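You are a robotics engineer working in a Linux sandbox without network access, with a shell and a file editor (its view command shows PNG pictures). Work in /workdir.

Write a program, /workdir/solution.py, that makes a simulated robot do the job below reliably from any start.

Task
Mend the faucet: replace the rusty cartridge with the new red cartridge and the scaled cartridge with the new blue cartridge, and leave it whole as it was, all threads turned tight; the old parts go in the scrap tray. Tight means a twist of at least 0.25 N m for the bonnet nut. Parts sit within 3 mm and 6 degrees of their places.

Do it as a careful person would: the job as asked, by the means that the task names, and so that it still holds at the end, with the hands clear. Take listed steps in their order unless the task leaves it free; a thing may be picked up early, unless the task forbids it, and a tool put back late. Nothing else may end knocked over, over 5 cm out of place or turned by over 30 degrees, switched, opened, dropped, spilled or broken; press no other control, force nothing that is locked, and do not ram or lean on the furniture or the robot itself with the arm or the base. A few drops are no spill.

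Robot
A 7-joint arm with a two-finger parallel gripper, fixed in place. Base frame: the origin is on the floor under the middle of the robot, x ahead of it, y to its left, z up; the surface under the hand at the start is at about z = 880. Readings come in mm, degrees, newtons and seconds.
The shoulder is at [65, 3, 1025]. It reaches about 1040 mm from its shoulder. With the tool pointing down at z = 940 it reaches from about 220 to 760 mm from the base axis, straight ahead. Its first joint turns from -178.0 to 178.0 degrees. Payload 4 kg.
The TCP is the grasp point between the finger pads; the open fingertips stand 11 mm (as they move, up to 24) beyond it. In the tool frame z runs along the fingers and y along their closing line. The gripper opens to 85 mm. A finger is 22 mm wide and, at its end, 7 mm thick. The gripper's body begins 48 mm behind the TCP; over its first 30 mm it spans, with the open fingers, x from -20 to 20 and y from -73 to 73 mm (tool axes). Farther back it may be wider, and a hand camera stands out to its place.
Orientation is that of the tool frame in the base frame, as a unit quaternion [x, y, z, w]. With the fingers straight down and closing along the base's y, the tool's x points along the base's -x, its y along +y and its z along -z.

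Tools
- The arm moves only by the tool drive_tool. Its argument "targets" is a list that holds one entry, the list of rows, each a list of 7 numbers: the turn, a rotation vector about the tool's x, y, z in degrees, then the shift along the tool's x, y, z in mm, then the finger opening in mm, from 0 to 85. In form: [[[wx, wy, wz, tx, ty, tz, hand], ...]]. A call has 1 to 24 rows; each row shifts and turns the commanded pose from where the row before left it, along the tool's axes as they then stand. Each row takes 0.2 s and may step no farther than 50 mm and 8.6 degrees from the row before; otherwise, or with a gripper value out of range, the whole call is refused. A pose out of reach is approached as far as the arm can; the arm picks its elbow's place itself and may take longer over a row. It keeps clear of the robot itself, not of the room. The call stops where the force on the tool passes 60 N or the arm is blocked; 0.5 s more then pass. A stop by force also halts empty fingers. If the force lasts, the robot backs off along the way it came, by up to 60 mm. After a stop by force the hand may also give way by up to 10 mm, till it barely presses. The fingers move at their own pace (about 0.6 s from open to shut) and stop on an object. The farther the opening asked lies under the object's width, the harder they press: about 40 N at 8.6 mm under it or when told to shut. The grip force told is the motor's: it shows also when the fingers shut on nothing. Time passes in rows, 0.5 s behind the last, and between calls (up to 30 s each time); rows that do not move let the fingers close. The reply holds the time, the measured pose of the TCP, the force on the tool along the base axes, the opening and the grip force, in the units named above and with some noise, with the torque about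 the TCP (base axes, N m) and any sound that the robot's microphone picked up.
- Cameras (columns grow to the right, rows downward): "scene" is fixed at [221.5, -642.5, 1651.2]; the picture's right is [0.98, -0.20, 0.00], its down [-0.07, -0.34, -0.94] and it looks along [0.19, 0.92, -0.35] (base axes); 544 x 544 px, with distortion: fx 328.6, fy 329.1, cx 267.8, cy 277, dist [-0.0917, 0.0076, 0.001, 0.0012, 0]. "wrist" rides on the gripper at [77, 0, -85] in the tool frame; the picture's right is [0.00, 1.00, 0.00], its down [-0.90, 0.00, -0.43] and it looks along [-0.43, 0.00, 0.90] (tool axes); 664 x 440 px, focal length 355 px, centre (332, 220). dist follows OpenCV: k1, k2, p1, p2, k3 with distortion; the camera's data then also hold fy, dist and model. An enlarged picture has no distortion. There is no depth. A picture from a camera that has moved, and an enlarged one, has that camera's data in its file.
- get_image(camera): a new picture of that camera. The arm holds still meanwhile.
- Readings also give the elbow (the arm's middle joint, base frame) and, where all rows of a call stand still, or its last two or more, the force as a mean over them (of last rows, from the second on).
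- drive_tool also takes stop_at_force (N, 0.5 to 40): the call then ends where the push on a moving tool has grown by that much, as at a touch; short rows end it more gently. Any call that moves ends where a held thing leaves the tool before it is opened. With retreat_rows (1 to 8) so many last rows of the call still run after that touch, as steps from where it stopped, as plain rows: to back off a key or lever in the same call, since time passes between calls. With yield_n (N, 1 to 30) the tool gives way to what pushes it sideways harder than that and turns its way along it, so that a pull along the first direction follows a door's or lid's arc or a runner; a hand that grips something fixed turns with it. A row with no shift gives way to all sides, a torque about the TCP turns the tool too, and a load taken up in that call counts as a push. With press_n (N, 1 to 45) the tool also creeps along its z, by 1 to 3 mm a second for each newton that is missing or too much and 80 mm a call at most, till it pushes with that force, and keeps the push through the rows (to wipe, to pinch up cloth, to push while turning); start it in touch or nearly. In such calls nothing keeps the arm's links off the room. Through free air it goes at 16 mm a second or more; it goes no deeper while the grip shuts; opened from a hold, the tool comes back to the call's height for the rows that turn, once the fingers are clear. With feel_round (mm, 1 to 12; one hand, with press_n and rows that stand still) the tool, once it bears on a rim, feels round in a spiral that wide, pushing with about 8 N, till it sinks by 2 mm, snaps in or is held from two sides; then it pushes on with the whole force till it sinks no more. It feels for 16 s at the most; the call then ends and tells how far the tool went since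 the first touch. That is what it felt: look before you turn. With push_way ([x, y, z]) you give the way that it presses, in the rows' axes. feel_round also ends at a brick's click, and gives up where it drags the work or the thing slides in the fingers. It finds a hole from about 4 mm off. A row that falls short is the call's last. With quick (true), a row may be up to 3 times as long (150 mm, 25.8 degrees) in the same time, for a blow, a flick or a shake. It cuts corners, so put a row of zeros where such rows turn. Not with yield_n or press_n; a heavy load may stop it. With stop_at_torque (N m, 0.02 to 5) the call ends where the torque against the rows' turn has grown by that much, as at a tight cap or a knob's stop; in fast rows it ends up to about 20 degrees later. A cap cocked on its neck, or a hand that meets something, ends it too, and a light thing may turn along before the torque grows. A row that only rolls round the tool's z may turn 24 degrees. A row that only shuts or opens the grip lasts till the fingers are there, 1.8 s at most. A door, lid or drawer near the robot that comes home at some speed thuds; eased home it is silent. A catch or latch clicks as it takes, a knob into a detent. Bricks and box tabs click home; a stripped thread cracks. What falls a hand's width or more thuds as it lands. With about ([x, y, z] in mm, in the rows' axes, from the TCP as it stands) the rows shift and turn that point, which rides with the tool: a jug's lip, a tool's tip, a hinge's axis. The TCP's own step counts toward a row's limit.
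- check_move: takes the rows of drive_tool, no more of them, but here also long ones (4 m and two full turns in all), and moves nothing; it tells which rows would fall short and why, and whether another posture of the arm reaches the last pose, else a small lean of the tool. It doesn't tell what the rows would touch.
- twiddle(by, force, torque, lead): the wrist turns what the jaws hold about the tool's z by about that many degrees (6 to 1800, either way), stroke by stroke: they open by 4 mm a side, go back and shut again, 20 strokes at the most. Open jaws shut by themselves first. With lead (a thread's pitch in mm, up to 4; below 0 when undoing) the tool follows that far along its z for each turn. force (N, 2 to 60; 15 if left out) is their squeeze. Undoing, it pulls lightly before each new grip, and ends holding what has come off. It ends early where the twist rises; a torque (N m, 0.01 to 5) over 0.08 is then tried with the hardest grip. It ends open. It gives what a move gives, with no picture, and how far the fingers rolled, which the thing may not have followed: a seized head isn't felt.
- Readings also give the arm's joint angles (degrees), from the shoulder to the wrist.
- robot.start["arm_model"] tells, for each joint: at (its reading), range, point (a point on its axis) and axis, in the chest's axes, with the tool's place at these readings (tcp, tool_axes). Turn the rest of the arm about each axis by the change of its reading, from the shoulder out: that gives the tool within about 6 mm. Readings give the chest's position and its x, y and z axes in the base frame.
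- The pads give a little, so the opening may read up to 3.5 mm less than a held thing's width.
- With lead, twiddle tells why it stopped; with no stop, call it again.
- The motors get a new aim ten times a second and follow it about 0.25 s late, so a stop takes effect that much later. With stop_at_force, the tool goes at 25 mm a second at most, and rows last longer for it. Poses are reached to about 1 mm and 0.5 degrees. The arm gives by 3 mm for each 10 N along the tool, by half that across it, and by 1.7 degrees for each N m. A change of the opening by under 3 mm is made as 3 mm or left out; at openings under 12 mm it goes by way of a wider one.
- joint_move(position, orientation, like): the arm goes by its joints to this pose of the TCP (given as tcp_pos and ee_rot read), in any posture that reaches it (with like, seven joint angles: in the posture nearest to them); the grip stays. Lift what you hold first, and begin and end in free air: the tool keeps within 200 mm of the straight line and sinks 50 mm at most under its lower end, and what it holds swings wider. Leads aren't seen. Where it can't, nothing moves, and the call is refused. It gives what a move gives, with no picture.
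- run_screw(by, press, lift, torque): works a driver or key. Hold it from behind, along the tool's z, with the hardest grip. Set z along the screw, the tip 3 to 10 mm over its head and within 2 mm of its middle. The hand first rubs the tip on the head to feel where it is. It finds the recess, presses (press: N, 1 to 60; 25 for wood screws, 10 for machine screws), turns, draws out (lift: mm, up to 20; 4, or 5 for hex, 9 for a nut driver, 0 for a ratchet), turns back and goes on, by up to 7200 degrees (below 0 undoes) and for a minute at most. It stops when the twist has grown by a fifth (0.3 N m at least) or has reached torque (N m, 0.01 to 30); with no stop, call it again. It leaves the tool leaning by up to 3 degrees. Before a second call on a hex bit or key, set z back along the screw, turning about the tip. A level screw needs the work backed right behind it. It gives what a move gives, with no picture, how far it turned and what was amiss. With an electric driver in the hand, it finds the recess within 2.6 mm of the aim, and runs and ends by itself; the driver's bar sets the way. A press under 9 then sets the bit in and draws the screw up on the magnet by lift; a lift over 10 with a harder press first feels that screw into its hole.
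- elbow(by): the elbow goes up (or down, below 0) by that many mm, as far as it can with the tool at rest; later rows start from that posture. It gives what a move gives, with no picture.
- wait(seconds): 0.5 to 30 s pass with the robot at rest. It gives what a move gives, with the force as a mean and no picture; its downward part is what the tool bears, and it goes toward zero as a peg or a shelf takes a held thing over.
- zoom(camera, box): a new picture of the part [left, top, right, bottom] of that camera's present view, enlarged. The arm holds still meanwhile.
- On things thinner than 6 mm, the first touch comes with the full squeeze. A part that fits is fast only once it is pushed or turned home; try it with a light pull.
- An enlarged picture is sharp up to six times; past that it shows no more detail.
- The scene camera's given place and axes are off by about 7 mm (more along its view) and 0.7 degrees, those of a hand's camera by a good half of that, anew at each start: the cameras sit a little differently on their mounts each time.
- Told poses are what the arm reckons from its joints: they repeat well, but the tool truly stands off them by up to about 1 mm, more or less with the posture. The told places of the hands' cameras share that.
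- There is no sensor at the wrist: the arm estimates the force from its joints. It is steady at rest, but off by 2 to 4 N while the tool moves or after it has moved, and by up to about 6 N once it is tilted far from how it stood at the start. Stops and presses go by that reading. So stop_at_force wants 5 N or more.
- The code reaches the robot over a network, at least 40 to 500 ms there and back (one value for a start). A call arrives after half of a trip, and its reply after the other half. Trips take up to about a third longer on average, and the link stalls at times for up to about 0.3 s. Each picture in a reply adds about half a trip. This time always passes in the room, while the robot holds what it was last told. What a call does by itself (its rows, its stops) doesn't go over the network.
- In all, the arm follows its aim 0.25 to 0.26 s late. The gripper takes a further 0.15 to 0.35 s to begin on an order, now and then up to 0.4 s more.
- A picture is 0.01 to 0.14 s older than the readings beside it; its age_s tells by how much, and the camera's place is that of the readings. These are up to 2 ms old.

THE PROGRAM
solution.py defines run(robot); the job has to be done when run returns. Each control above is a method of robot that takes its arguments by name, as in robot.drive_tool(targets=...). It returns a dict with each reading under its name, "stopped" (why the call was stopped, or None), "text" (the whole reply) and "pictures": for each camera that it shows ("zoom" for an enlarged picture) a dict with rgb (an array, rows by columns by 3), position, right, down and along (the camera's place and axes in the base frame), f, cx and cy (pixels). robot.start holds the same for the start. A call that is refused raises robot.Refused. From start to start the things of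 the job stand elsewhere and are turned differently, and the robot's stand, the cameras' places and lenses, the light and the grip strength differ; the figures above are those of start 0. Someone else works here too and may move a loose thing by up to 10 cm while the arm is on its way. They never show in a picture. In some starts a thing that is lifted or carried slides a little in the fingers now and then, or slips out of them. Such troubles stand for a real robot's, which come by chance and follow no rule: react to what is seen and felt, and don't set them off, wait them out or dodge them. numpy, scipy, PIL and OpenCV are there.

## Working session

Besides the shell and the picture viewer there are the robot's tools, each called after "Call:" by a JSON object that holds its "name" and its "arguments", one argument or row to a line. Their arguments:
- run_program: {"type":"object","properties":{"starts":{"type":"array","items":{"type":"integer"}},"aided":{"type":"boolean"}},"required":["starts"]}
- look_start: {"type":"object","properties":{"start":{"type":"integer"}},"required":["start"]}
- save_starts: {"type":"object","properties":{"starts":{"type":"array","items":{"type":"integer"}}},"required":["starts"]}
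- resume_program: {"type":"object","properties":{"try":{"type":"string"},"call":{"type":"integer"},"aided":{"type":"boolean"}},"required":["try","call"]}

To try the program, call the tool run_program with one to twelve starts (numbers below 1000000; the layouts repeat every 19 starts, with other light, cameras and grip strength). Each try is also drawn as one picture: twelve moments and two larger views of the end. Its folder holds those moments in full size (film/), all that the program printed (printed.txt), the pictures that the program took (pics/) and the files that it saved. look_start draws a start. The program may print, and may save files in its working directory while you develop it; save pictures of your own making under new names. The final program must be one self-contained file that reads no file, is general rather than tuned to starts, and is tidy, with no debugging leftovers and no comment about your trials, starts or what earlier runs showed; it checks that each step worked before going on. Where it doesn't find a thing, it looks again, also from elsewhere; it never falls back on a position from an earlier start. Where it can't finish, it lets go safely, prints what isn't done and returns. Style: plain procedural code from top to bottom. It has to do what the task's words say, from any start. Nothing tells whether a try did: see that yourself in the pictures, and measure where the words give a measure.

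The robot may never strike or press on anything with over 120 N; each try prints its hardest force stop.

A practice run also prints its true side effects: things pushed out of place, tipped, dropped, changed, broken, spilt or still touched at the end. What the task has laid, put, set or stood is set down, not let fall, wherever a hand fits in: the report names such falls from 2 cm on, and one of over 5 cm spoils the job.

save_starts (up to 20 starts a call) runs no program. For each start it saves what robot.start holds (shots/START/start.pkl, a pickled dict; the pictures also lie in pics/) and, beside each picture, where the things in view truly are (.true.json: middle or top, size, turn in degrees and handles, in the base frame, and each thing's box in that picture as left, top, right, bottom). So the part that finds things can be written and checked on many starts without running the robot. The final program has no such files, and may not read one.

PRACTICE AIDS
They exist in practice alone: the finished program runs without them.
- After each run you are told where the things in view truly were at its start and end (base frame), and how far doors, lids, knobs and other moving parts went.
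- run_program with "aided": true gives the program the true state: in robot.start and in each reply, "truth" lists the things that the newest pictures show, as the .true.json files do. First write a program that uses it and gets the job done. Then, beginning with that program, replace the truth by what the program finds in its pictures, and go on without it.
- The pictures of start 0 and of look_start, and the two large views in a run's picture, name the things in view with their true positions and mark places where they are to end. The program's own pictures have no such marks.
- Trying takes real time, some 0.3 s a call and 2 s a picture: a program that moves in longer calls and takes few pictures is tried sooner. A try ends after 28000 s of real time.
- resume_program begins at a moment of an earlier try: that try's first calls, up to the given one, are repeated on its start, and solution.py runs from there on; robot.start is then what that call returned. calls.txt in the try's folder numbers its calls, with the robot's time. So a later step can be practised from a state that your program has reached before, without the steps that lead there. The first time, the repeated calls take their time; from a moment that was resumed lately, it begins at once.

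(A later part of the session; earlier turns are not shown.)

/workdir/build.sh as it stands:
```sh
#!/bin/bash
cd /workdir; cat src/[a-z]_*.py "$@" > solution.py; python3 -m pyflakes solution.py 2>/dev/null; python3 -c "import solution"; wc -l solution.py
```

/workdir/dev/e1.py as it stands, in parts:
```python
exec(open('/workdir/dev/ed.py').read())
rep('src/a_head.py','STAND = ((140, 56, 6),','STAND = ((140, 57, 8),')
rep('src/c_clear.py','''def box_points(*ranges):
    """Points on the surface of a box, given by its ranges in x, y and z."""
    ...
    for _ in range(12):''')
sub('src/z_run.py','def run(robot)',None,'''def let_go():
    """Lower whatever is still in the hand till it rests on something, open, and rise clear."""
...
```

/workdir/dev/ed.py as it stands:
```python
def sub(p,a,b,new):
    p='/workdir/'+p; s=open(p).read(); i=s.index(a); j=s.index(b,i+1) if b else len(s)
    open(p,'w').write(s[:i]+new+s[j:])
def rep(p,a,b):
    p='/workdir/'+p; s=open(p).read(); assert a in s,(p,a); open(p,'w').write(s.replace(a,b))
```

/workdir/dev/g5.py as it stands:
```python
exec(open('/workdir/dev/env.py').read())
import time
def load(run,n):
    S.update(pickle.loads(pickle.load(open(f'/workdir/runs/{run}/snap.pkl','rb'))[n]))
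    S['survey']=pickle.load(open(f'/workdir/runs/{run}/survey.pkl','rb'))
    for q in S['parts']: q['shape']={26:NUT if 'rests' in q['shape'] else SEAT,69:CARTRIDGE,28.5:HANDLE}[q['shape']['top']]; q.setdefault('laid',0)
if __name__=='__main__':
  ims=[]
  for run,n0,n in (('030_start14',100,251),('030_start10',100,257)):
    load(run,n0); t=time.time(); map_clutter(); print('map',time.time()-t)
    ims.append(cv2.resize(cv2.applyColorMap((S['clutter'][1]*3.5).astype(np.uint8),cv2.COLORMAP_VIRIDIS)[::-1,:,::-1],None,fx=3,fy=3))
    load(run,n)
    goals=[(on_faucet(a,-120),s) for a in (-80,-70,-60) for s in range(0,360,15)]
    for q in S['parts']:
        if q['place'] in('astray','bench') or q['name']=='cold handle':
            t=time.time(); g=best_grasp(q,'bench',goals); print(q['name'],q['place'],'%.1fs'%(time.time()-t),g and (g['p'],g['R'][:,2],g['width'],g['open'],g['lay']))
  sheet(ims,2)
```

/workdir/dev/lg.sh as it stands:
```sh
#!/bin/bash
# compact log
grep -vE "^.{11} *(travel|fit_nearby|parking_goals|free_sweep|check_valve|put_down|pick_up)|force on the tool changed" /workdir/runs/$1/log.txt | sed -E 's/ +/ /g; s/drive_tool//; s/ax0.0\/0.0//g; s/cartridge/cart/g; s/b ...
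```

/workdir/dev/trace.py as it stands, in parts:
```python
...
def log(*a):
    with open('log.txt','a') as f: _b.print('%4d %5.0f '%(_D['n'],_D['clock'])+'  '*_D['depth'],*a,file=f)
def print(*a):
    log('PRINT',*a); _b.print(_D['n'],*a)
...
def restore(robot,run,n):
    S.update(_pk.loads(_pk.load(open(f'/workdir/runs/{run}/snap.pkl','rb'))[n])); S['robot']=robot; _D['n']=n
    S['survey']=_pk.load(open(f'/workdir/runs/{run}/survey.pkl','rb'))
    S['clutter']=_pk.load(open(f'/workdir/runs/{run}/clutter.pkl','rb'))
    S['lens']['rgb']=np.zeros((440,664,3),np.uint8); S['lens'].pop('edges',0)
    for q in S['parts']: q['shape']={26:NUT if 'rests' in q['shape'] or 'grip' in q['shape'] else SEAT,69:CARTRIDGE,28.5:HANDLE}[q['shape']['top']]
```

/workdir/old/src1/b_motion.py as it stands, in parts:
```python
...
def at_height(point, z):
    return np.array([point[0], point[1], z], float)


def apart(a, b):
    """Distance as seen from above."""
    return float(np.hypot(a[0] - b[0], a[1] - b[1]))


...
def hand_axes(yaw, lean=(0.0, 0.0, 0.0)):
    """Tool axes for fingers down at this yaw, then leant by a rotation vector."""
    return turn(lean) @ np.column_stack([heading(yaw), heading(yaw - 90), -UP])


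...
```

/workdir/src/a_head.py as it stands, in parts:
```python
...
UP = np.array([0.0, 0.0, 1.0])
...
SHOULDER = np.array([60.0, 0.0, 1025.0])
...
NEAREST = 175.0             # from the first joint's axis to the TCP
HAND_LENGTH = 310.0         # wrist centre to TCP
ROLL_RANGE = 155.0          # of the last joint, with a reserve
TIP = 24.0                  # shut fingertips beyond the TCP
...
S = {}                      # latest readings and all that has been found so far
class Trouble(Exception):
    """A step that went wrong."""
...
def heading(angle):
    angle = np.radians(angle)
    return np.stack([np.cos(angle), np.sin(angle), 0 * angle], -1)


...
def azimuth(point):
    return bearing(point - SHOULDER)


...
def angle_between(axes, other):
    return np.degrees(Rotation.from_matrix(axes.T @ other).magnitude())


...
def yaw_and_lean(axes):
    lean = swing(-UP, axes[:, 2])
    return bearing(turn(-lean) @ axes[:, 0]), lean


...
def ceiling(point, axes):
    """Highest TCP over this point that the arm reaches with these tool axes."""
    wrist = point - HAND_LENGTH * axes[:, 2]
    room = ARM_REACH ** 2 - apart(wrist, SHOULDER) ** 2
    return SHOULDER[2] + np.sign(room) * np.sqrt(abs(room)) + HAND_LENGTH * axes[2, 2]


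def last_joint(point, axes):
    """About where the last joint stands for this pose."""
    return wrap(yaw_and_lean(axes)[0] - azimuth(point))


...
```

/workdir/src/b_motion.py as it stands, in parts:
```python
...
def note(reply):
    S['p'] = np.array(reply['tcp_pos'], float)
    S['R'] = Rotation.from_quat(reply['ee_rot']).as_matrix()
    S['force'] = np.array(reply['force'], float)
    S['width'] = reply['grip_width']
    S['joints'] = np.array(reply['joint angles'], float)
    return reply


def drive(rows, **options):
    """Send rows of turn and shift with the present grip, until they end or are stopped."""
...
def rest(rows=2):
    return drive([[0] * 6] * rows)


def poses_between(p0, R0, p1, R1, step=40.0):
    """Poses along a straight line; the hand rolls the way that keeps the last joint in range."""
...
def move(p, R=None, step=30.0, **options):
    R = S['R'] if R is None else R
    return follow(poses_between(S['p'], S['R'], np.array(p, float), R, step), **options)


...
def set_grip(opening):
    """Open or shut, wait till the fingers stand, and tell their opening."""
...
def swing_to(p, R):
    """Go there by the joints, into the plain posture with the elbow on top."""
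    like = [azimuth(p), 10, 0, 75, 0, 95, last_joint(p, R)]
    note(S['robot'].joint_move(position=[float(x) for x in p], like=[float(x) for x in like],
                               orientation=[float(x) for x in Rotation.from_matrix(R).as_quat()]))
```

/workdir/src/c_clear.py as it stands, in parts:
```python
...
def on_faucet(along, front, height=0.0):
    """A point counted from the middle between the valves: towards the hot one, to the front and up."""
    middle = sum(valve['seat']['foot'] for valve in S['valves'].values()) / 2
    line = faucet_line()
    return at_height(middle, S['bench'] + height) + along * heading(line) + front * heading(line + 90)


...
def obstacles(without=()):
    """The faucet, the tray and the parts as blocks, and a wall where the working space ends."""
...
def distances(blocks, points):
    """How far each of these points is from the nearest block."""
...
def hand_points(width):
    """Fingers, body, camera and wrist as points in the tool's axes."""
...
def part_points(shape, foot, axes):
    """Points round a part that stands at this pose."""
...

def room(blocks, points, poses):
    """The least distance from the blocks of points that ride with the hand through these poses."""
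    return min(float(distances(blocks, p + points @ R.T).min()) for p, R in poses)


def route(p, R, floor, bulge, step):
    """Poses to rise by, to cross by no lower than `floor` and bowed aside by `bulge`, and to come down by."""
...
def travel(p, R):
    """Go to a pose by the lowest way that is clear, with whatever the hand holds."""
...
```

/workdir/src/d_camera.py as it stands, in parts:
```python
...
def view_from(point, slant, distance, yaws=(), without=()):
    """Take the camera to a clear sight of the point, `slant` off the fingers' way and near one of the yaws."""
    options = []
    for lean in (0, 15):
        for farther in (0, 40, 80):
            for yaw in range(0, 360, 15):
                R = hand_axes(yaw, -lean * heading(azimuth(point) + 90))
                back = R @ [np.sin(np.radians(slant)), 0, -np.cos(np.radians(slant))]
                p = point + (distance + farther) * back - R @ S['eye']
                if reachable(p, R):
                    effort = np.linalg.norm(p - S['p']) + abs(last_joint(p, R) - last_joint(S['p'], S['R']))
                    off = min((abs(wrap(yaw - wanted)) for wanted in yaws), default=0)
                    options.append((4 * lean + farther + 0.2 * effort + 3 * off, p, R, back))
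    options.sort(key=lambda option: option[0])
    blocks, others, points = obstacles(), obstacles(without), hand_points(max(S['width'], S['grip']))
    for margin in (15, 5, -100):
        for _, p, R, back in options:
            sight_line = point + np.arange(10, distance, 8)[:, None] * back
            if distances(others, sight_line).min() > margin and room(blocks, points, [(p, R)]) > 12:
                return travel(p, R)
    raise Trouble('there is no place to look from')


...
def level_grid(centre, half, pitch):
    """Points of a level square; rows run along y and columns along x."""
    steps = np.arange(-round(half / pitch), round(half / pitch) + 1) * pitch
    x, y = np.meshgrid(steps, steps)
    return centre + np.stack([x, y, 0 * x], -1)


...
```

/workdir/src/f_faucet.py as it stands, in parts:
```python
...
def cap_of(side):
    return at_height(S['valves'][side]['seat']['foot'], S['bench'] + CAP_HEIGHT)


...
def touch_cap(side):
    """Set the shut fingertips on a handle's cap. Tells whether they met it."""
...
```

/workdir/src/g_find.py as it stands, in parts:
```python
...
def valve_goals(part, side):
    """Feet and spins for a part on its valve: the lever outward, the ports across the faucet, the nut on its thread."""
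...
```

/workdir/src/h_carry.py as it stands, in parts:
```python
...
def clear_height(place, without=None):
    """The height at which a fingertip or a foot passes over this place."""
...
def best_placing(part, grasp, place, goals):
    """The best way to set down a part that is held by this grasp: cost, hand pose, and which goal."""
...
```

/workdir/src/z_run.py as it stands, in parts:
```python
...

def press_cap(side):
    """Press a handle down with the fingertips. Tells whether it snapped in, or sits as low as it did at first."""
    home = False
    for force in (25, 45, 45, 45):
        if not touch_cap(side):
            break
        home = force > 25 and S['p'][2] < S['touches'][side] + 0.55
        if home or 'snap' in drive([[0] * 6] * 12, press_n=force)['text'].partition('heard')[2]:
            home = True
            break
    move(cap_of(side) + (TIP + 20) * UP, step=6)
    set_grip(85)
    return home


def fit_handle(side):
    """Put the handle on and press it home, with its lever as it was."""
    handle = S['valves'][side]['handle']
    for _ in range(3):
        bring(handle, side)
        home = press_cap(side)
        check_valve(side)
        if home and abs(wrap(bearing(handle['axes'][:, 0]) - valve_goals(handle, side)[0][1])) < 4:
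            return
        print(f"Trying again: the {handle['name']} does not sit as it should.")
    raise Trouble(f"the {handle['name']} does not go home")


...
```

Call:
{"name": "run_program", "arguments": {
  "starts": [0,9,11,12,13,16,17,18],
  "aided": true
}}

```text
start 0: the program ran to its end; ended at 695 s after 452 calls; force stops 0; side effects: none; picture: runs/032_start0/film.png
truly, at the start (base frame, mm): red cartridge middle [368.0, 52.0, 915.0], turned 35.0 degrees; blue cartridge middle [291.0, 80.0, 915.0], turned 96.0 degrees; bonnet nut middle [532.0, 175.0, 970.0], turned -180.0 degrees; hot lever handle middle [553.0, 175.0, 1009.0], turned -180.0 degrees; bonnet nut middle [328.0, 175.0, 970.0], turned -180.0 degrees; cold lever handle middle [307.0, 175.0, 1009.0], turned -180.0 degrees; faucet scrap top [717.0, 168.0, 884.0], turned -172.0 degrees; faucet stand middle [430.0, 190.0, 985.0], turned -180.0 degrees; copper pipe piece middle [377.0, -100.0, 887.0], turned 94.0 degrees; copper pipe piece middle [308.0, -120.0, 887.0], turned 83.0 degrees; tool battery middle [545.0, -125.0, 910.0], turned -17.0 degrees
truly, at the end (base frame, mm): blue cartridge middle [291.0, 80.0, 915.0], turned 96.0 degrees; bonnet nut middle [532.0, 175.0, 970.0], turned 153.0 degrees; hot lever handle middle [554.0, 175.0, 1011.0], turned 180.0 degrees; bonnet nut middle [328.0, 175.0, 970.0], turned 180.0 degrees; cold lever handle middle [307.0, 175.0, 1009.0], turned 180.0 degrees; rusty cartridge middle [705.0, 128.0, 919.0], turned 180.0 degrees; faucet scrap top [717.0, 168.0, 884.0], turned -172.0 degrees; faucet stand middle [430.0, 190.0, 985.0], turned 180.0 degrees; scrap tray middle [717.0, 168.0, 895.0], turned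 -172.0 degrees; tool battery middle [545.0, -125.0, 910.0], turned -17.0 degrees; copper coupling middle [746.0, -25.0, 896.0], turned 25.0 degrees; copper pipe piece middle [377.0, -100.0, 887.0], turned 94.0 degrees; tool battery middle [670.0, -150.0, 910.0], turned 9.0 degrees; copper pipe piece middle [308.0, -120.0, 887.0], turned 83.0 degrees; thread tape spool middle [847.0, -39.0, 888.0], turned 63.0 degrees
truly, parts that move: drain drawer slides from 0 (shut) to 344 (open) mm: 0 at the start, 0 to 0 on the way, 0 at the end
451 Not finished: the hand was held up on its way.
451 The scaled cartridge is not in its place.
451 The blue cartridge is not in its place.

start 9: the program ran to its end; ended at 731 s after 467 calls; force stops 0; side effects: none; picture: runs/032_start9/film.png
truly, at the start (base frame, mm): red cartridge middle [400.0, -252.0, 915.0], turned -135.0 degrees; blue cartridge middle [242.0, -482.0, 915.0], turned 17.0 degrees; bonnet nut middle [375.0, -532.0, 970.0], turned 90.0 degrees; hot lever handle middle [375.0, -553.0, 1009.0], turned 90.0 degrees; bonnet nut middle [375.0, -328.0, 970.0], turned 90.0 degrees; cold lever handle middle [375.0, -307.0, 1009.0], turned 90.0 degrees; faucet scrap top [342.0, -663.0, 884.0], turned 95.0 degrees; faucet stand middle [390.0, -430.0, 985.0], turned 90.0 degrees
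truly, at the end (base frame, mm): blue cartridge middle [242.0, -482.0, 915.0], turned 17.0 degrees; bonnet nut middle [375.0, -532.0, 970.0], turned 128.0 degrees; hot lever handle middle [375.0, -553.0, 1011.0], turned 90.0 degrees; bonnet nut middle [375.0, -328.0, 970.0], turned 90.0 degrees; cold lever handle middle [375.0, -307.0, 1009.0], turned 90.0 degrees; rusty cartridge middle [305.0, -652.0, 919.0], turned 120.0 degrees; faucet scrap top [342.0, -663.0, 884.0], turned 95.0 degrees; faucet stand middle [390.0, -430.0, 985.0], turned 90.0 degrees; scrap tray middle [342.0, -663.0, 895.0], turned 95.0 degrees; copper coupling middle [175.0, -746.0, 896.0], turned -65.0 degrees; tool battery middle [75.0, -545.0, 910.0], turned -107.0 degrees; copper pipe piece middle [100.0, -377.0, 887.0], turned 4.0 degrees; tool battery middle [50.0, -670.0, 910.0], turned -81.0 degrees; copper pipe piece middle [80.0, -308.0, 887.0], turned -7.0 degrees; thread tape spool middle [161.0, -848.0, 888.0], turned -27.0 degrees
truly, parts that move: drain drawer slides from 0 (shut) to 344 (open) mm: 0 at the start, 0 to 0 on the way, 0 at the end
295 Trying again: the hot bonnet nut has moved.
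299 Trying again: the hot bonnet nut has moved.
466 Not finished: the hand was held up on its way.
466 The scaled cartridge is not in its place.
466 The blue cartridge is not in its place.

start 11: the program ran to its end; ended at 715 s after 462 calls; force stops 0; side effects: none; picture: runs/032_start11/film.png
truly, at the start (base frame, mm): red cartridge middle [389.0, 55.0, 915.0], turned -128.0 degrees; blue cartridge middle [406.0, 111.0, 915.0], turned 20.0 degrees; bonnet nut middle [570.0, -181.0, 970.0], turned 135.0 degrees; hot lever handle middle [586.0, -197.0, 1009.0], turned 135.0 degrees; bonnet nut middle [427.0, -38.0, 970.0], turned 135.0 degrees; cold lever handle middle [411.0, -22.0, 1009.0], turned 135.0 degrees; faucet scrap top [687.0, -270.0, 884.0], turned 139.0 degrees; faucet stand middle [509.0, -98.0, 985.0], turned 135.0 degrees; copper pipe piece middle [267.0, -267.0, 887.0], turned 49.0 degrees; copper pipe piece middle [203.0, -232.0, 887.0], turned 38.0 degrees
truly, at the end (base frame, mm): red cartridge middle [571.0, -182.0, 979.0], turned 135.0 degrees; blue cartridge middle [406.0, 111.0, 915.0], turned 20.0 degrees; bonnet nut middle [570.0, -181.0, 970.0], turned 139.0 degrees; hot lever handle middle [470.0, -373.0, 894.0], turned 114.0 degrees; bonnet nut middle [427.0, -38.0, 970.0], turned 135.0 degrees; cold lever handle middle [411.0, -22.0, 1009.0], turned 135.0 degrees; rusty cartridge middle [649.0, -284.0, 919.0], turned 120.0 degrees; faucet scrap top [687.0, -270.0, 884.0], turned 139.0 degrees; scrap tray middle [687.0, -270.0, 895.0], turned 139.0 degrees; faucet stand middle [509.0, -99.0, 985.0], turned 135.0 degrees; copper coupling middle [581.0, -474.0, 896.0], turned -20.0 degrees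; tool battery middle [368.0, -403.0, 910.0], turned -62.0 degrees; tool battery middle [439.0, -509.0, 910.0], turned -36.0 degrees; thread tape spool middle [643.0, -556.0, 888.0], turned 18.0 degrees; copper pipe piece middle [267.0, -267.0, 887.0], turned 49.0 degrees; thirty amp fuse middle [530.0, -589.0, 887.0], turned -13.0 degrees
truly, parts that move: drain drawer slides from 0 (shut) to 344 (open) mm: 0 at the start, 0 to 0 on the way, 0 at the end
400 Trying again: the hot handle did not come along.
403 Trying again: the hot handle has moved.
420 Trying again: the hand was held up on its way.
425 Trying again: the hand was held up on its way.
429 Trying again: the hand was held up on its way.
433 Trying again: the hand was held up on its way.
438 Trying again: the hand was held up on its way.
443 Trying again: the hand was held up on its way.
447 Trying again: the hand was held up on its way.
452 Trying again: the hand was held up on its way.
456 Trying again: the hand was held up on its way.
461 Trying again: the hand was held up on its way.
461 Not finished: the hot handle could not be brought to its place.
461 The hot handle is not in its place.
461 The scaled cartridge is not in its place.
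461 The blue cartridge is not in its place.

start 12: the program ran to its end; ended at 1175 s after 824 calls; force stops 0; side effects: none; picture: runs/032_start12/film.png
truly, at the start (base frame, mm): red cartridge middle [209.0, 356.0, 915.0], turned 159.0 degrees; blue cartridge middle [291.0, 161.0, 915.0], turned 176.0 degrees; bonnet nut middle [532.0, 275.0, 970.0], turned -180.0 degrees; hot lever handle middle [553.0, 275.0, 1009.0], turned -180.0 degrees; bonnet nut middle [328.0, 275.0, 970.0], turned -180.0 degrees; cold lever handle middle [307.0, 275.0, 1009.0], turned -180.0 degrees; scaled cartridge middle [328.0, 275.0, 979.0], turned -180.0 degrees; faucet scrap top [646.0, 278.0, 884.0], turned -179.0 degrees; faucet stand middle [430.0, 290.0, 985.0], turned -180.0 degrees
truly, at the end (base frame, mm): red cartridge middle [531.0, 275.0, 979.0], turned -179.0 degrees; bonnet nut middle [532.0, 275.0, 970.0], turned -170.0 degrees; hot lever handle middle [553.0, 275.0, 1009.0], turned 179.0 degrees; bonnet nut middle [328.0, 275.0, 970.0], turned -145.0 degrees; cold lever handle middle [307.0, 275.0, 1009.0], turned -180.0 degrees; rusty cartridge middle [628.0, 243.0, 919.0], turned 179.0 degrees; scaled cartridge middle [628.0, 316.0, 919.0], turned -161.0 degrees; faucet scrap top [646.0, 278.0, 884.0], turned -179.0 degrees; scrap tray middle [646.0, 278.0, 895.0], turned -179.0 degrees; faucet stand middle [430.0, 290.0, 985.0], turned 180.0 degrees; copper coupling middle [746.0, 75.0, 896.0], turned 25.0 degrees; faucet leaflet middle [961.0, 255.0, 1013.0], turned -178.0 degrees; tool battery middle [545.0, -25.0, 910.0], turned -17.0 degrees; thread tape spool middle [847.0, 61.0, 888.0], turned 63.0 degrees; tool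 battery middle [670.0, -50.0, 910.0], turned 9.0 degrees; copper pipe piece middle [377.0, 0.0, 887.0], turned 94.0 degrees
truly, parts that move: drain drawer slides from 0 (shut) to 344 (open) mm: 0 at the start, 0 to 0 on the way, 0 at the end
376 Trying again: the hot handle has moved.
379 Trying again: the hot handle has moved.
823 Both cartridges are replaced, the faucet is whole again and the old parts are in the scrap tray.

start 13: the program ran to its end; ended at 625 s after 435 calls; force stops 0; side effects: none; picture: runs/032_start13/film.png
truly, at the start (base frame, mm): red cartridge middle [409.0, 41.0, 915.0], turned -32.0 degrees; blue cartridge middle [254.0, -111.0, 915.0], turned 128.0 degrees; bonnet nut middle [570.0, -252.0, 970.0], turned 135.0 degrees; hot lever handle middle [586.0, -267.0, 1009.0], turned 135.0 degrees; bonnet nut middle [427.0, -108.0, 970.0], turned 135.0 degrees; cold lever handle middle [411.0, -93.0, 1009.0], turned 135.0 degrees; rusty cartridge middle [570.0, -252.0, 979.0], turned 135.0 degrees; faucet scrap top [685.0, -375.0, 884.0], turned 154.0 degrees; faucet stand middle [509.0, -169.0, 985.0], turned 135.0 degrees; copper pipe piece middle [267.0, -337.0, 887.0], turned 49.0 degrees; copper pipe piece middle [204.0, -303.0, 887.0], turned 38.0 degrees
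truly, at the end (base frame, mm): blue cartridge middle [254.0, -111.0, 915.0], turned 128.0 degrees; bonnet nut middle [571.0, -252.0, 970.0], turned 145.0 degrees; hot lever handle middle [586.0, -267.0, 1011.0], turned 135.0 degrees; bonnet nut middle [427.0, -108.0, 970.0], turned 135.0 degrees; cold lever handle middle [411.0, -93.0, 1009.0], turned 135.0 degrees; rusty cartridge middle [683.0, -340.0, 919.0], turned 100.0 degrees; faucet scrap top [685.0, -375.0, 884.0], turned 154.0 degrees; faucet stand middle [510.0, -169.0, 985.0], turned 135.0 degrees; scrap tray middle [685.0, -375.0, 895.0], turned 154.0 degrees; tool battery middle [368.0, -474.0, 910.0], turned -62.0 degrees; copper coupling middle [581.0, -545.0, 896.0], turned -20.0 degrees; copper pipe piece middle [267.0, -337.0, 887.0], turned 49.0 degrees; tool battery middle [439.0, -580.0, 910.0], turned -36.0 degrees; copper pipe piece middle [204.0, -303.0, 887.0], turned 38.0 degrees; thread tape spool middle [643.0, -627.0, 888.0], turned 18.0 degrees
truly, parts that move: drain drawer slides from 0 (shut) to 344 (open) mm: 0 at the start, 0 to 0 on the way, 0 at the end; tape drawer slides from 0 (shut) to 344 (open) mm: 0 at the start, 0 to 0 on the way, 0 at the end
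434 Not finished: the hand was held up on its way.
434 The scaled cartridge is not in its place.
434 The blue cartridge is not in its place.

start 16: the program ran to its end; ended at 690 s after 452 calls; force stops 0; side effects: none; picture: runs/032_start16/film.png
truly, at the start (base frame, mm): red cartridge middle [198.0, 361.0, 915.0], turned -57.0 degrees; blue cartridge middle [245.0, 144.0, 915.0], turned 136.0 degrees; bonnet nut middle [532.0, 275.0, 970.0], turned -180.0 degrees; hot lever handle middle [553.0, 275.0, 1009.0], turned -180.0 degrees; bonnet nut middle [328.0, 275.0, 970.0], turned -180.0 degrees; cold lever handle middle [307.0, 275.0, 1009.0], turned -180.0 degrees; faucet scrap top [657.0, 271.0, 884.0], turned -176.0 degrees; faucet stand middle [430.0, 290.0, 985.0], turned -180.0 degrees; copper pipe piece middle [308.0, -20.0, 887.0], turned 83.0 degrees; copper pipe piece middle [377.0, 0.0, 887.0], turned 94.0 degrees
truly, at the end (base frame, mm): blue cartridge middle [245.0, 144.0, 915.0], turned 136.0 degrees; bonnet nut middle [532.0, 275.0, 970.0], turned 173.0 degrees; hot lever handle middle [554.0, 275.0, 1011.0], turned 179.0 degrees; bonnet nut middle [328.0, 275.0, 970.0], turned -180.0 degrees; cold lever handle middle [307.0, 275.0, 1009.0], turned -180.0 degrees; rusty cartridge middle [644.0, 233.0, 919.0], turned 179.0 degrees; faucet scrap top [657.0, 271.0, 884.0], turned -176.0 degrees; faucet stand middle [430.0, 290.0, 985.0], turned -180.0 degrees; scrap tray middle [657.0, 271.0, 895.0], turned -176.0 degrees; tool battery middle [545.0, -25.0, 910.0], turned -17.0 degrees; copper coupling middle [746.0, 75.0, 896.0], turned 25.0 degrees; copper pipe piece middle [377.0, 0.0, 887.0], turned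 94.0 degrees; tool battery middle [670.0, -50.0, 910.0], turned 9.0 degrees; copper pipe piece middle [308.0, -20.0, 887.0], turned 83.0 degrees; thread tape spool middle [847.0, 61.0, 888.0], turned 63.0 degrees
truly, parts that move: drain drawer slides from 0 (shut) to 344 (open) mm: 0 at the start, 0 to 0 on the way, 0 at the end; tape drawer slides from 0 (shut) to 344 (open) mm: 0 at the start, 0 to 0 on the way, 0 at the end
289 Trying again: the hot bonnet nut has moved.
293 Trying again: the hot bonnet nut has moved.
451 Not finished: the hand was held up on its way.
451 The scaled cartridge is not in its place.
451 The blue cartridge is not in its place.

start 17: the program ran to its end; ended at 688 s after 412 calls; force stops 0; side effects: none; picture: runs/032_start17/film.png
truly, at the start (base frame, mm): red cartridge middle [313.0, 189.0, 915.0], turned 13.0 degrees; blue cartridge middle [200.0, 207.0, 915.0], turned 178.0 degrees; bonnet nut middle [394.0, 429.0, 970.0], turned -135.0 degrees; hot lever handle middle [409.0, 444.0, 1009.0], turned -135.0 degrees; bonnet nut middle [250.0, 285.0, 970.0], turned -135.0 degrees; cold lever handle middle [235.0, 270.0, 1009.0], turned -135.0 degrees; faucet scrap top [526.0, 502.0, 884.0], turned -160.0 degrees; copper pipe piece middle [444.0, 62.0, 887.0], turned 128.0 degrees; copper pipe piece middle [479.0, 125.0, 887.0], turned 139.0 degrees; tool battery middle [615.0, 226.0, 910.0], turned 28.0 degrees; faucet stand middle [311.0, 368.0, 985.0], turned -135.0 degrees
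truly, at the end (base frame, mm): blue cartridge middle [200.0, 207.0, 915.0], turned 178.0 degrees; bonnet nut middle [394.0, 429.0, 970.0], turned -124.0 degrees; hot lever handle middle [409.0, 444.0, 1011.0], turned -135.0 degrees; bonnet nut middle [250.0, 285.0, 970.0], turned -135.0 degrees; cold lever handle middle [235.0, 270.0, 1009.0], turned -135.0 degrees; rusty cartridge middle [523.0, 461.0, 919.0], turned -139.0 degrees; faucet scrap top [526.0, 502.0, 884.0], turned -160.0 degrees; faucet stand middle [311.0, 368.0, 985.0], turned -135.0 degrees; scrap tray middle [526.0, 502.0, 895.0], turned -160.0 degrees; drain drawer middle [409.0, 445.0, 761.0], slid to 0.0 (shut 0.0, open 344.0); copper coupling middle [687.0, 439.0, 896.0], turned 70.0 degrees; tool battery middle [615.0, 226.0, 910.0], turned 28.0 degrees; copper pipe piece middle [479.0, 125.0, 887.0], turned 139.0 degrees; tool battery middle [721.0, 297.0, 910.0], turned 54.0 degrees; copper pipe piece middle [444.0, 62.0, 887.0], turned 128.0 degrees; thread tape spool middle [768.0, 501.0, 888.0], turned 108.0 degrees
truly, parts that move: drain drawer slides from 0 (shut) to 344 (open) mm: 0 at the start, 0 to 0 on the way, 0 at the end; tape drawer slides from 0 (shut) to 344 (open) mm: 0 at the start, 0 to 0 on the way, 0 at the end
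411 Not finished: the hand was held up on its way.
411 The scaled cartridge is not in its place.
411 The blue cartridge is not in its place.

start 18: the program ran to its end; ended at 409 s after 273 calls; force stops 0; side effects: none; picture: runs/032_start18/film.png
truly, at the start (base frame, mm): red cartridge middle [497.0, 446.0, 915.0], turned -26.0 degrees; blue cartridge middle [506.0, 204.0, 915.0], turned -36.0 degrees; bonnet nut middle [582.0, 325.0, 970.0], turned -180.0 degrees; hot lever handle middle [603.0, 325.0, 1009.0], turned -180.0 degrees; bonnet nut middle [378.0, 325.0, 970.0], turned -180.0 degrees; cold lever handle middle [357.0, 325.0, 1009.0], turned -180.0 degrees; faucet scrap top [733.0, 319.0, 884.0], turned 153.0 degrees
truly, at the end (base frame, mm): red cartridge middle [497.0, 445.0, 915.0], turned -25.0 degrees; blue cartridge middle [506.0, 204.0, 915.0], turned -36.0 degrees; bonnet nut middle [510.0, 126.0, 893.0], turned -173.0 degrees; hot lever handle middle [611.0, 200.0, 894.0], turned 164.0 degrees; bonnet nut middle [378.0, 325.0, 970.0], turned -180.0 degrees; cold lever handle middle [357.0, 325.0, 1009.0], turned -180.0 degrees; rusty cartridge middle [701.0, 295.0, 919.0], turned 158.0 degrees; scaled cartridge middle [378.0, 325.0, 979.0], turned -180.0 degrees; faucet scrap top [733.0, 319.0, 884.0], turned 153.0 degrees; faucet stand middle [480.0, 340.0, 985.0], turned -180.0 degrees; scrap tray middle [733.0, 319.0, 895.0], turned 153.0 degrees; drain drawer middle [604.0, 326.0, 761.0], slid to 0.0 (shut 0.0, open 344.0); copper pipe piece middle [427.0, 50.0, 887.0], turned 94.0 degrees; tape drawer middle [604.0, 326.0, 636.0], slid to 0.0 (shut 0.0, open 344.0)
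truly, parts that move: drain drawer slides from 0 (shut) to 344 (open) mm: 0 at the start, 0 to 0 on the way, 0 at the end; tape drawer slides from 0 (shut) to 344 (open) mm: 0 at the start, 0 to 0 on the way, 0 at the end
268 Trying again: there is no clear way for the hand.
268 Trying again: there is no clear way for the hand.
268 Trying again: there is no clear way for the hand.
268 Trying again: there is no clear way for the hand.
268 Trying again: there is no clear way for the hand.
268 Trying again: there is no clear way for the hand.
268 Trying again: there is no clear way for the hand.
268 Trying again: there is no clear way for the hand.
268 Trying again: there is no clear way for the hand.
268 Trying again: there is no clear way for the hand.
268 Trying again: there is no clear way for the hand.
268 Trying again: there is no clear way for the hand.
268 Not finished: the red cartridge could not be brought to its place.
268 The red cartridge is not in its place.
268 The hot bonnet nut is not in its place.
268 The hot handle is not in its place.
268 The scaled cartridge is not in its place.
268 The blue cartridge is not in its place.
```

```bash
cd /workdir; bash dev/lg.sh 032_start0 180 | tail -9; echo; bash dev/lg.sh 032_start12 180 | grep -A7 "press_cap" | head -22; echo; grep -E "^ *(39[0-9]|40[0-9]|41[0-9]|42[0-5]) " runs/032_start11/log.txt | sed -E 's/ +/ /g' | cut -c1-230; echo;  grep -E "^ *(25[0-9]|26[0-8]) " runs/032_start18/log.txt | sed -E 's/ +/ /g' | cut -c1-200 | head -16
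```

```text
 444 680 press_cap hot
 449 690 feel_to [ 531.12 174.65 1035.6 ] -> False at [ 530.7 174.6 1048.5] F [ 2. -0.1 1.3] 
 450 693 >  {'press_n': 25} stop: [] [ 530.6 174.6 1047.8] F [-2.1 -3.2 24.6] Tz 0.06 w 0.0 
 451 694 !! travel Trouble('the hand was held up on its way')
 451 694 !! press_cap Trouble('the hand was held up on its way')
 451 694 PRINT Not finished: the hand was held up on its way.
 451 694 PRINT The scaled cart is not in its place.
 451 694 PRINT The blue cart is not in its place.
 452 695 END cpu 15

 437 638 press_cap hot
 442 644 feel_to [ 532. 275.26 1035.75] -> False at [ 531.4 275.3 1048.8] F [ 1.5 -1.3 1.1] 
 443 647 >  {'press_n': 25} stop: ['heard: snap'] [ 531.3 274.9 1047.7] F [ 0.6 -4.4 25. ] Tz 0.07 w 0.0 
 446 651 press_cap -> True 
 448 652 sight hot handle 10 -> ([531.69 274.88 995.25] ax-0.5/0.0) T[553.0, 275.0, 1010.0] yaw179.0 tilt0 z[996.0, 1024.0] 
 448 652 follow_valve hot -> 0.00 
 448 652 bring cold handle bench
 452 656 sight cold handle 10 -> ([328.87 275.21 995.25] ax-179.6/0.0) T[307.0, 275.0, 1009.0] yaw180.0 tilt0 z[995.0, 1024.0] 
 452 656 follow_valve cold -> 0.00 
 454 658 best_grasp cold handle bench [186] -> {} p [ 328.81 275.25 1021.25] z [ 0. 0. -1.] yaw -180 w 28.3/45 lay False 
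 457 662 sight cold handle 6 -> ([329.12 275.48 995.25] ax179.1/0.0) T[307.0, 275.0, 1009.0] yaw180.0 tilt0 z[995.0, 1024.0] 
--
 804 1149 press_cap cold
 809 1158 feel_to [ 328.81 275.25 1035.75] -> False at [ 328.9 275. 1049. ] F [ 0.3 -1.3 0.8] 
 810 1160 >  {'press_n': 25} stop: ['heard: snap'] [ 328.8 274.8 1047.5] F [-2.1 -5.8 26.5] Tz 0.16 w 0.0 
 813 1164 press_cap -> True 
 815 1165 sight cold handle 10 -> ([328.66 275.02 995.25] ax-179.2/0.0) T[307.0, 275.0, 1009.0] yaw-180.0 tilt0 z[995.0, 1024.0] 
 815 1165 follow_valve cold -> 0.00 
 815 1165 find_tray
 818 1169 fit_tray {} -> (1.1797099 [646.4 279.25 880.25] 0) 
 818 1169 bring rusty cart tray
 821 1172 sight rusty cart 14 -> ([628.42 243.09 884.25] ) T[628.0, 243.0, 919.0] yaw179.0 tilt0 z[884.0, 953.0] 

 392 630 feel_to [ 483.58 -265.58 906.35] ax-59.8/0.0 -> True at [ 482.6 -266.5 905.4] F [ 0.3 -0.7 2.2] 
 400 639 !! pick_up Trouble('the hot handle did not come along')
 400 639 PRINT Trying again: the hot handle did not come along.
 402 642 travel [ 477.61 -255.31 988.08] ax-60.0/0.0 -> None err 0.9 j [-61. 37. -53. 80. 30. 78. -53.] drift -24 
 403 642 fit_nearby {} {} [ 483.58 -265.58 880.35] ax-60.1/0.0 14 -> (0.05 [ 483.26 -275.27 880.35] ax-39.7/0.0) 
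 403 642 sight hot handle 14 -> None T[470.0, -373.0, 894.0] yaw114.0 tilt0 z[880.0, 908.0] 
 403 642 PRINT Trying again: the hot handle has moved.
 403 642 search hot handle
 405 646 travel [ 668.8 -175.52 1096.55] ax-14.8/14.9 -> None err 0.8 j [-37. 44. -59. 49. 42. 87. -18.] drift -20 
 407 649 travel [ 514.95 -325.51 1096.78] ax-29.8/15.1 -> None err 0.3 j [-68. 35. -63. 69. 37. 80. -18.] drift -24 
 410 652 travel [ 427.18 -224.6 1095.71] ax-30.0/0.2 -> None err 1.2 j [-71. 29. -67. 77. 26. 91. -22.] drift -24 
 412 655 travel [ 302.73 -89.87 1095.94] ax-15.3/0.5 -> None err 0.9 j [-121. 16. -117. 102. 14. 86. -13.] drift -19 
 415 658 travel [ 460.51 85.82 1096.93] ax14.9/0.1 -> None err 0.7 j [-128. -23. -114. 81. -21. 90. 27.] drift 24 
 418 662 travel [ 590.04 -49.39 1096.66] ax0.0/0.2 -> None err 0.7 j [-163. -40. -120. 53. -34. 102. 28.] drift 23 
 419 662 changed_spots hot handle -> [8] 1.25[ 463. -349. 898.] 0.28[ 623. -274. 898.] 0.23[398. 16. 898.] 0.21[ 513. -139. 956.] 0.21[448. -4. 956.] 0.19[ 458. -129. 898.] 0.16[353. -39. 898.] 0.15[443. -89. 956.] 
 420 664 > drive_tool {} stop: [] [ 611.5 -169.6 1069.4] F [-0.6 -0.2 1.9] Tz 0.0 w 85.3 clock: 664.5 | tcp_pos: [611.5, -169.6, 1069.4] | ee_rot: [0.996, -0.088, 0.001, 0.004] | force: [-0.6, -0.2, 1.9] | wrist_torque: [0.29, -0.
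 420 664 !! travel Trouble('the hand was held up on its way')
 420 664 !! identify Trouble('the hand was held up on its way')
 420 664 !! search Trouble('the hand was held up on its way')
 420 664 PRINT Trying again: the hand was held up on its way.
 420 664 search hot handle
 423 668 travel [ 668.8 -175.52 1096.55] ax-14.8/14.9 -> None err 0.4 j [-172. -54. -85. 50. -72. 103. 31.] drift 30 
 425 670 > drive_tool {} stop: [] [ 563.7 -277.9 1096.7] F [1.5 0.1 0. ] Tz 0.02 w 85.3 clock: 670.0 | tcp_pos: [563.7, -277.9, 1096.7] | ee_rot: [0.968, -0.213, 0.129, 0.038] | force: [1.5, 0.1, 0.0] | wrist_torque: [-0.02, 0.26,
 425 670 !! travel Trouble('the hand was held up on its way')
 425 670 !! changed_spots Trouble('the hand was held up on its way')
 425 670 !! search Trouble('the hand was held up on its way')
 425 670 PRINT Trying again: the hand was held up on its way.
 425 670 search hot handle

 250 371 travel [574.73 400.46 994.64] ax-30.0/0.0 -> None err 1.8 j [ 32. 55. -25. 31. 21. 96. -74.] drift -7 
 254 377 travel [ 521.57 503.4 1013.91] ax60.5/15.0 -> None err 0.5 j [ 34. 48. -39. 49. 32. 76. -2.] drift -15 
 255 377 find_ports red cartridge -> None spin 64.0 T[497.0, 446.0, 915.0] yaw-26.0 tilt0 z[880.0, 949.0] 
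 255 377 best_grasp red cartridge hot (([581.27 325.11 944.05] 90.07) ([581.27 325.11 944.05] -89.93)) -> {} p [496.46 445.87 941.55] z [ 0.08 -0.19 -0.98] yaw 114 w 9.6/27 lay False 
 255 377 pick_up red cartridge {}
 257 382 travel [496.46 445.87 990.05] ax114.0/12.0 -> None err 0.6 j [ 41. 57. -41. 34. 44. 103. 53.] drift -16 
 258 382 fit_nearby {} {} [496.46 445.87 880.05] ax64.0/0.0 6 -> (0.82 [496.48 445.93 880.05] ax64.0/0.0) 
 258 382 sight red cartridge 6 -> ([496.48 445.93 880.05] ax64.0/0.0) T[497.0, 446.0, 915.0] yaw-26.0 tilt0 z[880.0, 949.0] 
 262 388 feel_to [496.48 445.93 941.55] ax114.0/12.0 -> True at [496.8 445.8 940.7] F [-0.8 -1.3 1.1] 
 268 394 pick_up -> {} 
 268 394 put_down red cartridge hot (([581.27 325.11 944.05] 90.07) ([581.27 325.11 944.05] -89.93))
 268 394 !! travel Trouble('there is no clear way for the hand')
 268 394 !! put_down Trouble('there is no clear way for the hand')
 268 394 PRINT Trying again: there is no clear way for the hand.
 268 394 parking_goals red cartridge
 268 394 !! travel Trouble('there is no clear way for the hand')
```

```bash
cd /workdir; cat > dev/g10.py <<'E'
__name__='x'
exec(open('/workdir/dev/g5.py').read())
run='032_start18'
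load(run,267); S['clutter']=pickle.load(open(f'runs/{run}/clutter.pkl','rb'))
part=S['held']; print(part['name'],S['p'],S['R'][:,2],yaw_and_lean(S['R'])[0],ceiling(S['p'],S['R']))
S['p']=S['p'].copy(); 
goals=valve_goals(part,'hot')
c,p,R,goal=best_placing(part,part['grasp'],'hot',goals); p=p+(clear_height('hot')-goal[0][2])*UP
print(c,p,R[:,2],yaw_and_lean(R)[0],ceiling(p,R))
points=np.vstack([hand_points(S['width']),part_points(part['shape'],*part['grasp']['hold'])]); blocks=obstacles()
floor = S['bench'] + 80 - min((points @ R[2]).min(), (points @ S['R'][2]).min()); print(floor)
for rise in (0,60):
  for bulge in (0,-60,60,-120,120):
    poses=sum(route(p,R,floor+rise,bulge,14),[])
    r=[room(blocks,points,[q]) for q in poses]; k=int(np.argmin(r))
    print(rise,bulge,'%.1f'%r[k],poses[k][0],'minz %.0f'%min(q[0][2] for q in poses), '%.0f'%max(q[0][2] for q in poses))
E
python3 dev/g10.py; for r in 0 9 12 13 16 17; do python3 - <<E
import re,numpy as np
J=np.array([[float(x) for x in m.split()] for m in re.findall(r' j \[([^\]]*)\]',open('/workdir/runs/032_start$r/log.txt').read())])
print($r,'j3 pct',np.percentile(np.abs(J[:,2]),[10,50,90,100]),'j2 min',J[:,1].min(),len(J))
E
done
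```

```text
red cartridge [496.1 446.1 941.4] [ 0.09 -0.19 -0.98] 113.80249734731521 1036.242025008866
56.08383380331775 [ 581.6   325.02 1045.4 ] [-0.16  0.13 -0.98] -40.12882128210881 1059.7696512079292
1020.4003149678623
0 0 -8.5 [ 519.42  413.08 1020.4 ] minz 955 1045
0 -60 -8.8 [ 489.84  350.95 1020.4 ] minz 955 1045
0 60 0.9 [ 587.64  345.78 1031.72] minz 930 1045
0 -120 -12.5 [ 471.93  305.31 1020.4 ] minz 955 1045
0 120 -5.8 [619.05 384.46 909.22] minz 515 1045
60 0 -4.7 [ 507.76  429.59 1049.97] minz 955 1071
60 -60 -9.0 [ 482.38  386.92 1080.4 ] minz 955 1080
60 60 0.9 [ 587.64  345.78 1031.72] minz 930 1060
60 -120 -8.7 [ 467.04  400.83 1080.4 ] minz 955 1080
60 120 -5.8 [619.05 384.46 909.22] minz 515 1060
0 j3 pct [ 3.2 22.  65.4 90. ] j2 min -12.0 67
9 j3 pct [ 4.  23.  57.1 68. ] j2 min 4.0 80
12 j3 pct [  3.1  31.   75.  105. ] j2 min -24.0 122
13 j3 pct [ 2.  10.5 38.5 74. ] j2 min -8.0 68
16 j3 pct [ 2.1 16.5 51.9 85. ] j2 min -7.0 82
17 j3 pct [ 7.8 25.  48.6 77. ] j2 min -4.0 69
```

```bash
cd /workdir; cat > dev/y2.py <<'E'
def _run(robot):
    restore(robot,'032_start11',407); note(robot.start)
    def st(t,r):
        w=S['p']-HAND_LENGTH*S['R'][:,2]
        _b.print(t,'clk %.1f'%r['clock'],S['p'].round(1),S['joints'].round(),'side %.0f'%((np.array(r['elbow'])-SHOULDER)@heading(azimuth(w)+90)),r['elbow'][2],r['stopped'],r['text'].split('\n')[-1][:90] if t=='elbow' else '')
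    for b in S['survey'][2:]+S['survey'][:2]:
        st('now',rest(1)); st('elbow',note(robot.elbow(by=200))); travel(*b['hand'][:2])
E
./build.sh dev/trace.py dev/y2.py
```

```text
1740 solution.py
```

Call:
{"name": "resume_program", "arguments": {
  "try": "032_start11",
  "call": 407
}}

```text
start 11: the program ran to its end; ended at 679 s after 21 calls; force stops 0; side effects: none; picture: runs/033_start11/film.png
truly, at the start (base frame, mm): red cartridge middle [389.0, 55.0, 915.0], turned -128.0 degrees; blue cartridge middle [406.0, 111.0, 915.0], turned 20.0 degrees; bonnet nut middle [570.0, -181.0, 970.0], turned 135.0 degrees; hot lever handle middle [586.0, -197.0, 1009.0], turned 135.0 degrees; bonnet nut middle [427.0, -38.0, 970.0], turned 135.0 degrees; cold lever handle middle [411.0, -22.0, 1009.0], turned 135.0 degrees; faucet scrap top [687.0, -270.0, 884.0], turned 139.0 degrees; faucet stand middle [509.0, -98.0, 985.0], turned 135.0 degrees; copper pipe piece middle [267.0, -267.0, 887.0], turned 49.0 degrees; copper pipe piece middle [203.0, -232.0, 887.0], turned 38.0 degrees
truly, at the end (base frame, mm): red cartridge middle [571.0, -182.0, 979.0], turned 135.0 degrees; blue cartridge middle [406.0, 111.0, 915.0], turned 20.0 degrees; bonnet nut middle [570.0, -181.0, 970.0], turned 139.0 degrees; hot lever handle middle [470.0, -373.0, 894.0], turned 114.0 degrees; bonnet nut middle [427.0, -38.0, 970.0], turned 135.0 degrees; cold lever handle middle [411.0, -22.0, 1009.0], turned 135.0 degrees; rusty cartridge middle [649.0, -284.0, 919.0], turned 120.0 degrees; faucet scrap top [687.0, -270.0, 884.0], turned 139.0 degrees; tool battery middle [368.0, -403.0, 910.0], turned -62.0 degrees; copper coupling middle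 [581.0, -474.0, 896.0], turned -20.0 degrees; tool battery middle [439.0, -509.0, 910.0], turned -36.0 degrees; faucet stand middle [509.0, -99.0, 985.0], turned 135.0 degrees; scrap tray middle [687.0, -270.0, 895.0], turned 139.0 degrees; copper pipe piece middle [267.0, -267.0, 887.0], turned 49.0 degrees; thread tape spool middle [643.0, -556.0, 888.0], turned 18.0 degrees; thirty amp fuse middle [530.0, -589.0, 887.0], turned -13.0 degrees
now clk 649.8 [ 514.8 -325.5 1096.8] [-68.  35. -63.  68.  37.  80. -19.] side -134 1373.1 None 
elbow clk 652.2 [ 515.1 -325.2 1096.3] [-47.  24. -19.  70.   9.  72.  -0.] side -40 1408.9 None chest axes: [[1.0, 0.0, 0.0], [0.0, 1.0, 0.0], [0.0, 0.0, 1.0]]
now clk 654.8 [ 427.4 -224.5 1095.7] [-45.  17. -20.  78.   6.  86.  -4.] side -35 1427.0 None 
elbow clk 655.8 [ 427.4 -224.5 1095.7] [-45.  17. -20.  78.   6.  86.  -4.] side -35 1427.0 None chest axes: [[1.0, 0.0, 0.0], [0.0, 1.0, 0.0], [0.0, 0.0, 1.0]]
now clk 658.8 [ 302.6  -90.1 1095.5] [-46.  -7. -21. 103.  -3.  84.   9.] side 17 1442.0 None 
elbow clk 659.8 [ 302.7  -90.1 1095.5] [-46.  -7. -21. 103.  -3.  84.   9.] side 17 1442.0 None chest axes: [[1.0, 0.0, 0.0], [0.0, 1.0, 0.0], [0.0, 0.0, 1.0]]
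now clk 664.6 [ 460.5   85.4 1097.2] [-18.  18. -43.  81.  12.  86.  -9.] side -70 1427.0 None 
elbow clk 666.2 [ 460.4   85.4 1097.2] [ -5.  15. -24.  81.   6.  85.  -3.] side -38 1431.8 None chest axes: [[1.0, 0.0, 0.0], [0.0, 1.0, 0.0], [0.0, 0.0, 1.0]]
now clk 671.6 [ 590.5  -50.3 1096.7] [-13.  32. -16.  54.   9.  95.   0.] side -35 1381.0 None 
elbow clk 672.6 [ 590.5  -50.3 1096.8] [-13.  32. -16.  54.   9.  95.   0.] side -36 1381.1 None chest axes: [[1.0, 0.0, 0.0], [0.0, 1.0, 0.0], [0.0, 0.0, 1.0]]
now clk 676.1 [ 668.6 -175.  1096.5] [-21.  36. -11.  50.   7.  80.  -2.] side -27 1368.0 None 
elbow clk 677.0 [ 668.6 -175.  1096.6] [-21.  35. -11.  50.   7.  80.  -2.] side -27 1368.0 None chest axes: [[1.0, 0.0, 0.0], [0.0, 1.0, 0.0], [0.0, 0.0, 1.0]]
```

```bash
cd /workdir; cat > dev/e2.py <<'E'
exec(open('/workdir/dev/ed.py').read())
sub('src/c_clear.py','def room(',None,'''def room(blocks, points, poses, least=-np.inf):
    """The least distance from the blocks of points that ride with the hand; it gives up once that is under `least`."""
    spare = np.inf
    for p, R in poses:
        spare = min(spare, float(distances(blocks, p + points @ R.T).min()))
        if spare < least:
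            break
    return spare


def route(stops, floor, step):
    """Poses to rise by, to cross by through these stops no lower than `floor`, and to come down by."""
    line = stops[:1] + [pose for start, end in zip(stops, stops[1:]) for pose in poses_between(*start, *end, step)]
    across = [(at_height(p, min(max(p[2], floor), ceiling(p, R))), R) for p, R in line]
    return poses_between(*stops[0], *across[0], step), across[1:], poses_between(*across[-1], *stops[-1], step)


def ways_to(p, R):
    """Ways to a pose by some point between, turning all along or just there: cost, extra height and stops."""
    start, goal = (S['p'], S['R']), (p, R)
    line = [start] + poses_between(*start, *goal, 14)
    middle, halfway = line[len(line) // 2]
    ways = []
    for shift in level_grid(np.zeros(3), 180, 60).reshape(-1, 3):
        for rise in range(0, 211, 30):
            cost, via = 1.5 * rise + np.linalg.norm(shift), middle + shift
            ways.append((cost, rise, [start, (via, halfway), goal]))
            ways.append((cost + 150, rise, [start, (via, S['R']), (via, R), goal]))
    return sorted(ways, key=lambda way: way[0])


def cross_to(p, R):
    """Go to a pose by the lowest way that is clear, with whatever the hand holds."""
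    points = hand_points(S['width'] if S['held'] else max(S['width'], S['grip']))
    if S['held']:
        points = np.vstack([points, part_points(S['held']['shape'], *S['held']['grasp']['hold'])])
    blocks = obstacles()
    wanted = min(15, room(blocks, points, [(S['p'], S['R']), (p, R)]) - 1)
    floor = S['bench'] + 80 - min((points @ R[2]).min(), (points @ S['R'][2]).min())
    if apart(p, S['p']) < 5 and angle_between(R, S['R']) < 15:
        floor = S['bench']
    lowest, merit, best = min(p[2], S['p'][2], floor) - 1, -np.inf, None
    for cost, rise, stops in ways_to(p, R):
        if wanted - cost / 100 <= merit:
            break
        if all(abs(last_joint(*stop)) <= ROLL_RANGE + 5 for stop in stops[1:-1]) or cost == 0:
            poses = sum(route(stops, floor + rise, 14), [])
            if all(apart(q, SHOULDER) > NEAREST - 15 and q[2] > lowest for q, _ in poses):
                least = max(merit + cost / 100, min(wanted, 4))
                spare = min(room(blocks, points, poses[::3] + poses, least), wanted)
                if spare >= least:
                    merit, best = spare - cost / 100, (stops, floor + rise)
    if not best:
        raise Trouble('there is no clear way for the hand')
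    for leg in route(*best, 30):
        if np.linalg.norm(leg[-1][0] - S['p']) > 1 or angle_between(leg[-1][1], S['R']) > 0.5:
            follow(leg)
            if np.linalg.norm(leg[-1][0] - S['p']) > 6:
                raise Trouble('the hand was held up on its way')


def travel(p, R):
    """Go to a pose with the elbow on top, where the joints stay far from their limits."""
    outward = azimuth(S['p'] - HAND_LENGTH * S['R'][:, 2])
    if abs((S['elbow'] - SHOULDER) @ heading(outward + 90)) > 60:
        note(S['robot'].elbow(by=200))
    if abs(S['joints'][0]) > 140:
        cross_to(at_height(SHOULDER + 330 * heading(outward), S['bench'] + 380), hand_axes(outward))
        swing_to(S['p'], S['R'])
    cross_to(p, R)


''')
rep('src/b_motion.py',"""    S['joints'] = np.array(reply['joint angles'], float)
""","""    S['joints'] = np.array(reply['joint angles'], float)
    S['elbow'] = np.array(reply['elbow'], float)
""")
rep('src/d_camera.py',"room(blocks, points, [(p, R)]) > 12","room(blocks, points, [(p, R)]) > 12")
sub('src/z_run.py','def press_cap','def fit_handle','''def press_cap(side):
    """Press a handle down with the fingertips. Tells whether it snapped in, or sits as low as it did at first."""
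    for force in (25, 45, 45, 45):
        met = touch_cap(side)
        home = met and force > 25 and S['p'][2] < S['touches'][side] + 0.55
        if met and not home:
            home = 'snap' in drive([[0] * 6] * 12, press_n=force)['text'].partition('heard')[2]
        move(cap_of(side) + (TIP + 30) * UP, step=8)
        if home or not met:
            break
    set_grip(85)
    return home


''')
rep('dev/trace.py',"    S['lens']['rgb']=","    S.setdefault('elbow',SHOULDER+400*UP)\n    S['lens']['rgb']=")
E
python3 dev/e2.py; ./build.sh dev/trace.py
cat > dev/g10.py <<'E'
__name__='x'
exec(open('/workdir/dev/g5.py').read())
run='032_start18'
load(run,267); S['clutter']=pickle.load(open(f'runs/{run}/clutter.pkl','rb'))
part=S['held']; S['p']=S['p']+14*UP
goals=valve_goals(part,'hot')
c,p,R,goal=best_placing(part,part['grasp'],'hot',goals); p=p+(clear_height('hot')-goal[0][2])*UP
_r=route
def route(stops,floor,step):
    if step==30: print(floor,[(q,round(yaw_and_lean(Q)[0])) for q,Q in stops]); 
    return _r(stops,floor,step)
def follow(leg):
    points=np.vstack([hand_points(S['width']),part_points(part['shape'],*part['grasp']['hold'])])
    print(len(leg),room(obstacles(),points,leg)); S['p'],S['R']=leg[-1]
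t=time.time(); cross_to(p,R); print(time.time()-t)
t=time.time(); cross_to(on_faucet(0,-130,100),hand_axes(0)); print(time.time()-t)
E
python3 dev/g10.py
```

```text
1763 solution.pyTraceback (most recent call last):
  File "/workdir/dev/g10.py", line 15, in <module>
    t=time.time(); cross_to(p,R); print(time.time()-t)
                   ~~~~~~~~^^^^^
  File "<string>", line 386, in cross_to
x.Trouble: there is no clear way for the hand
```

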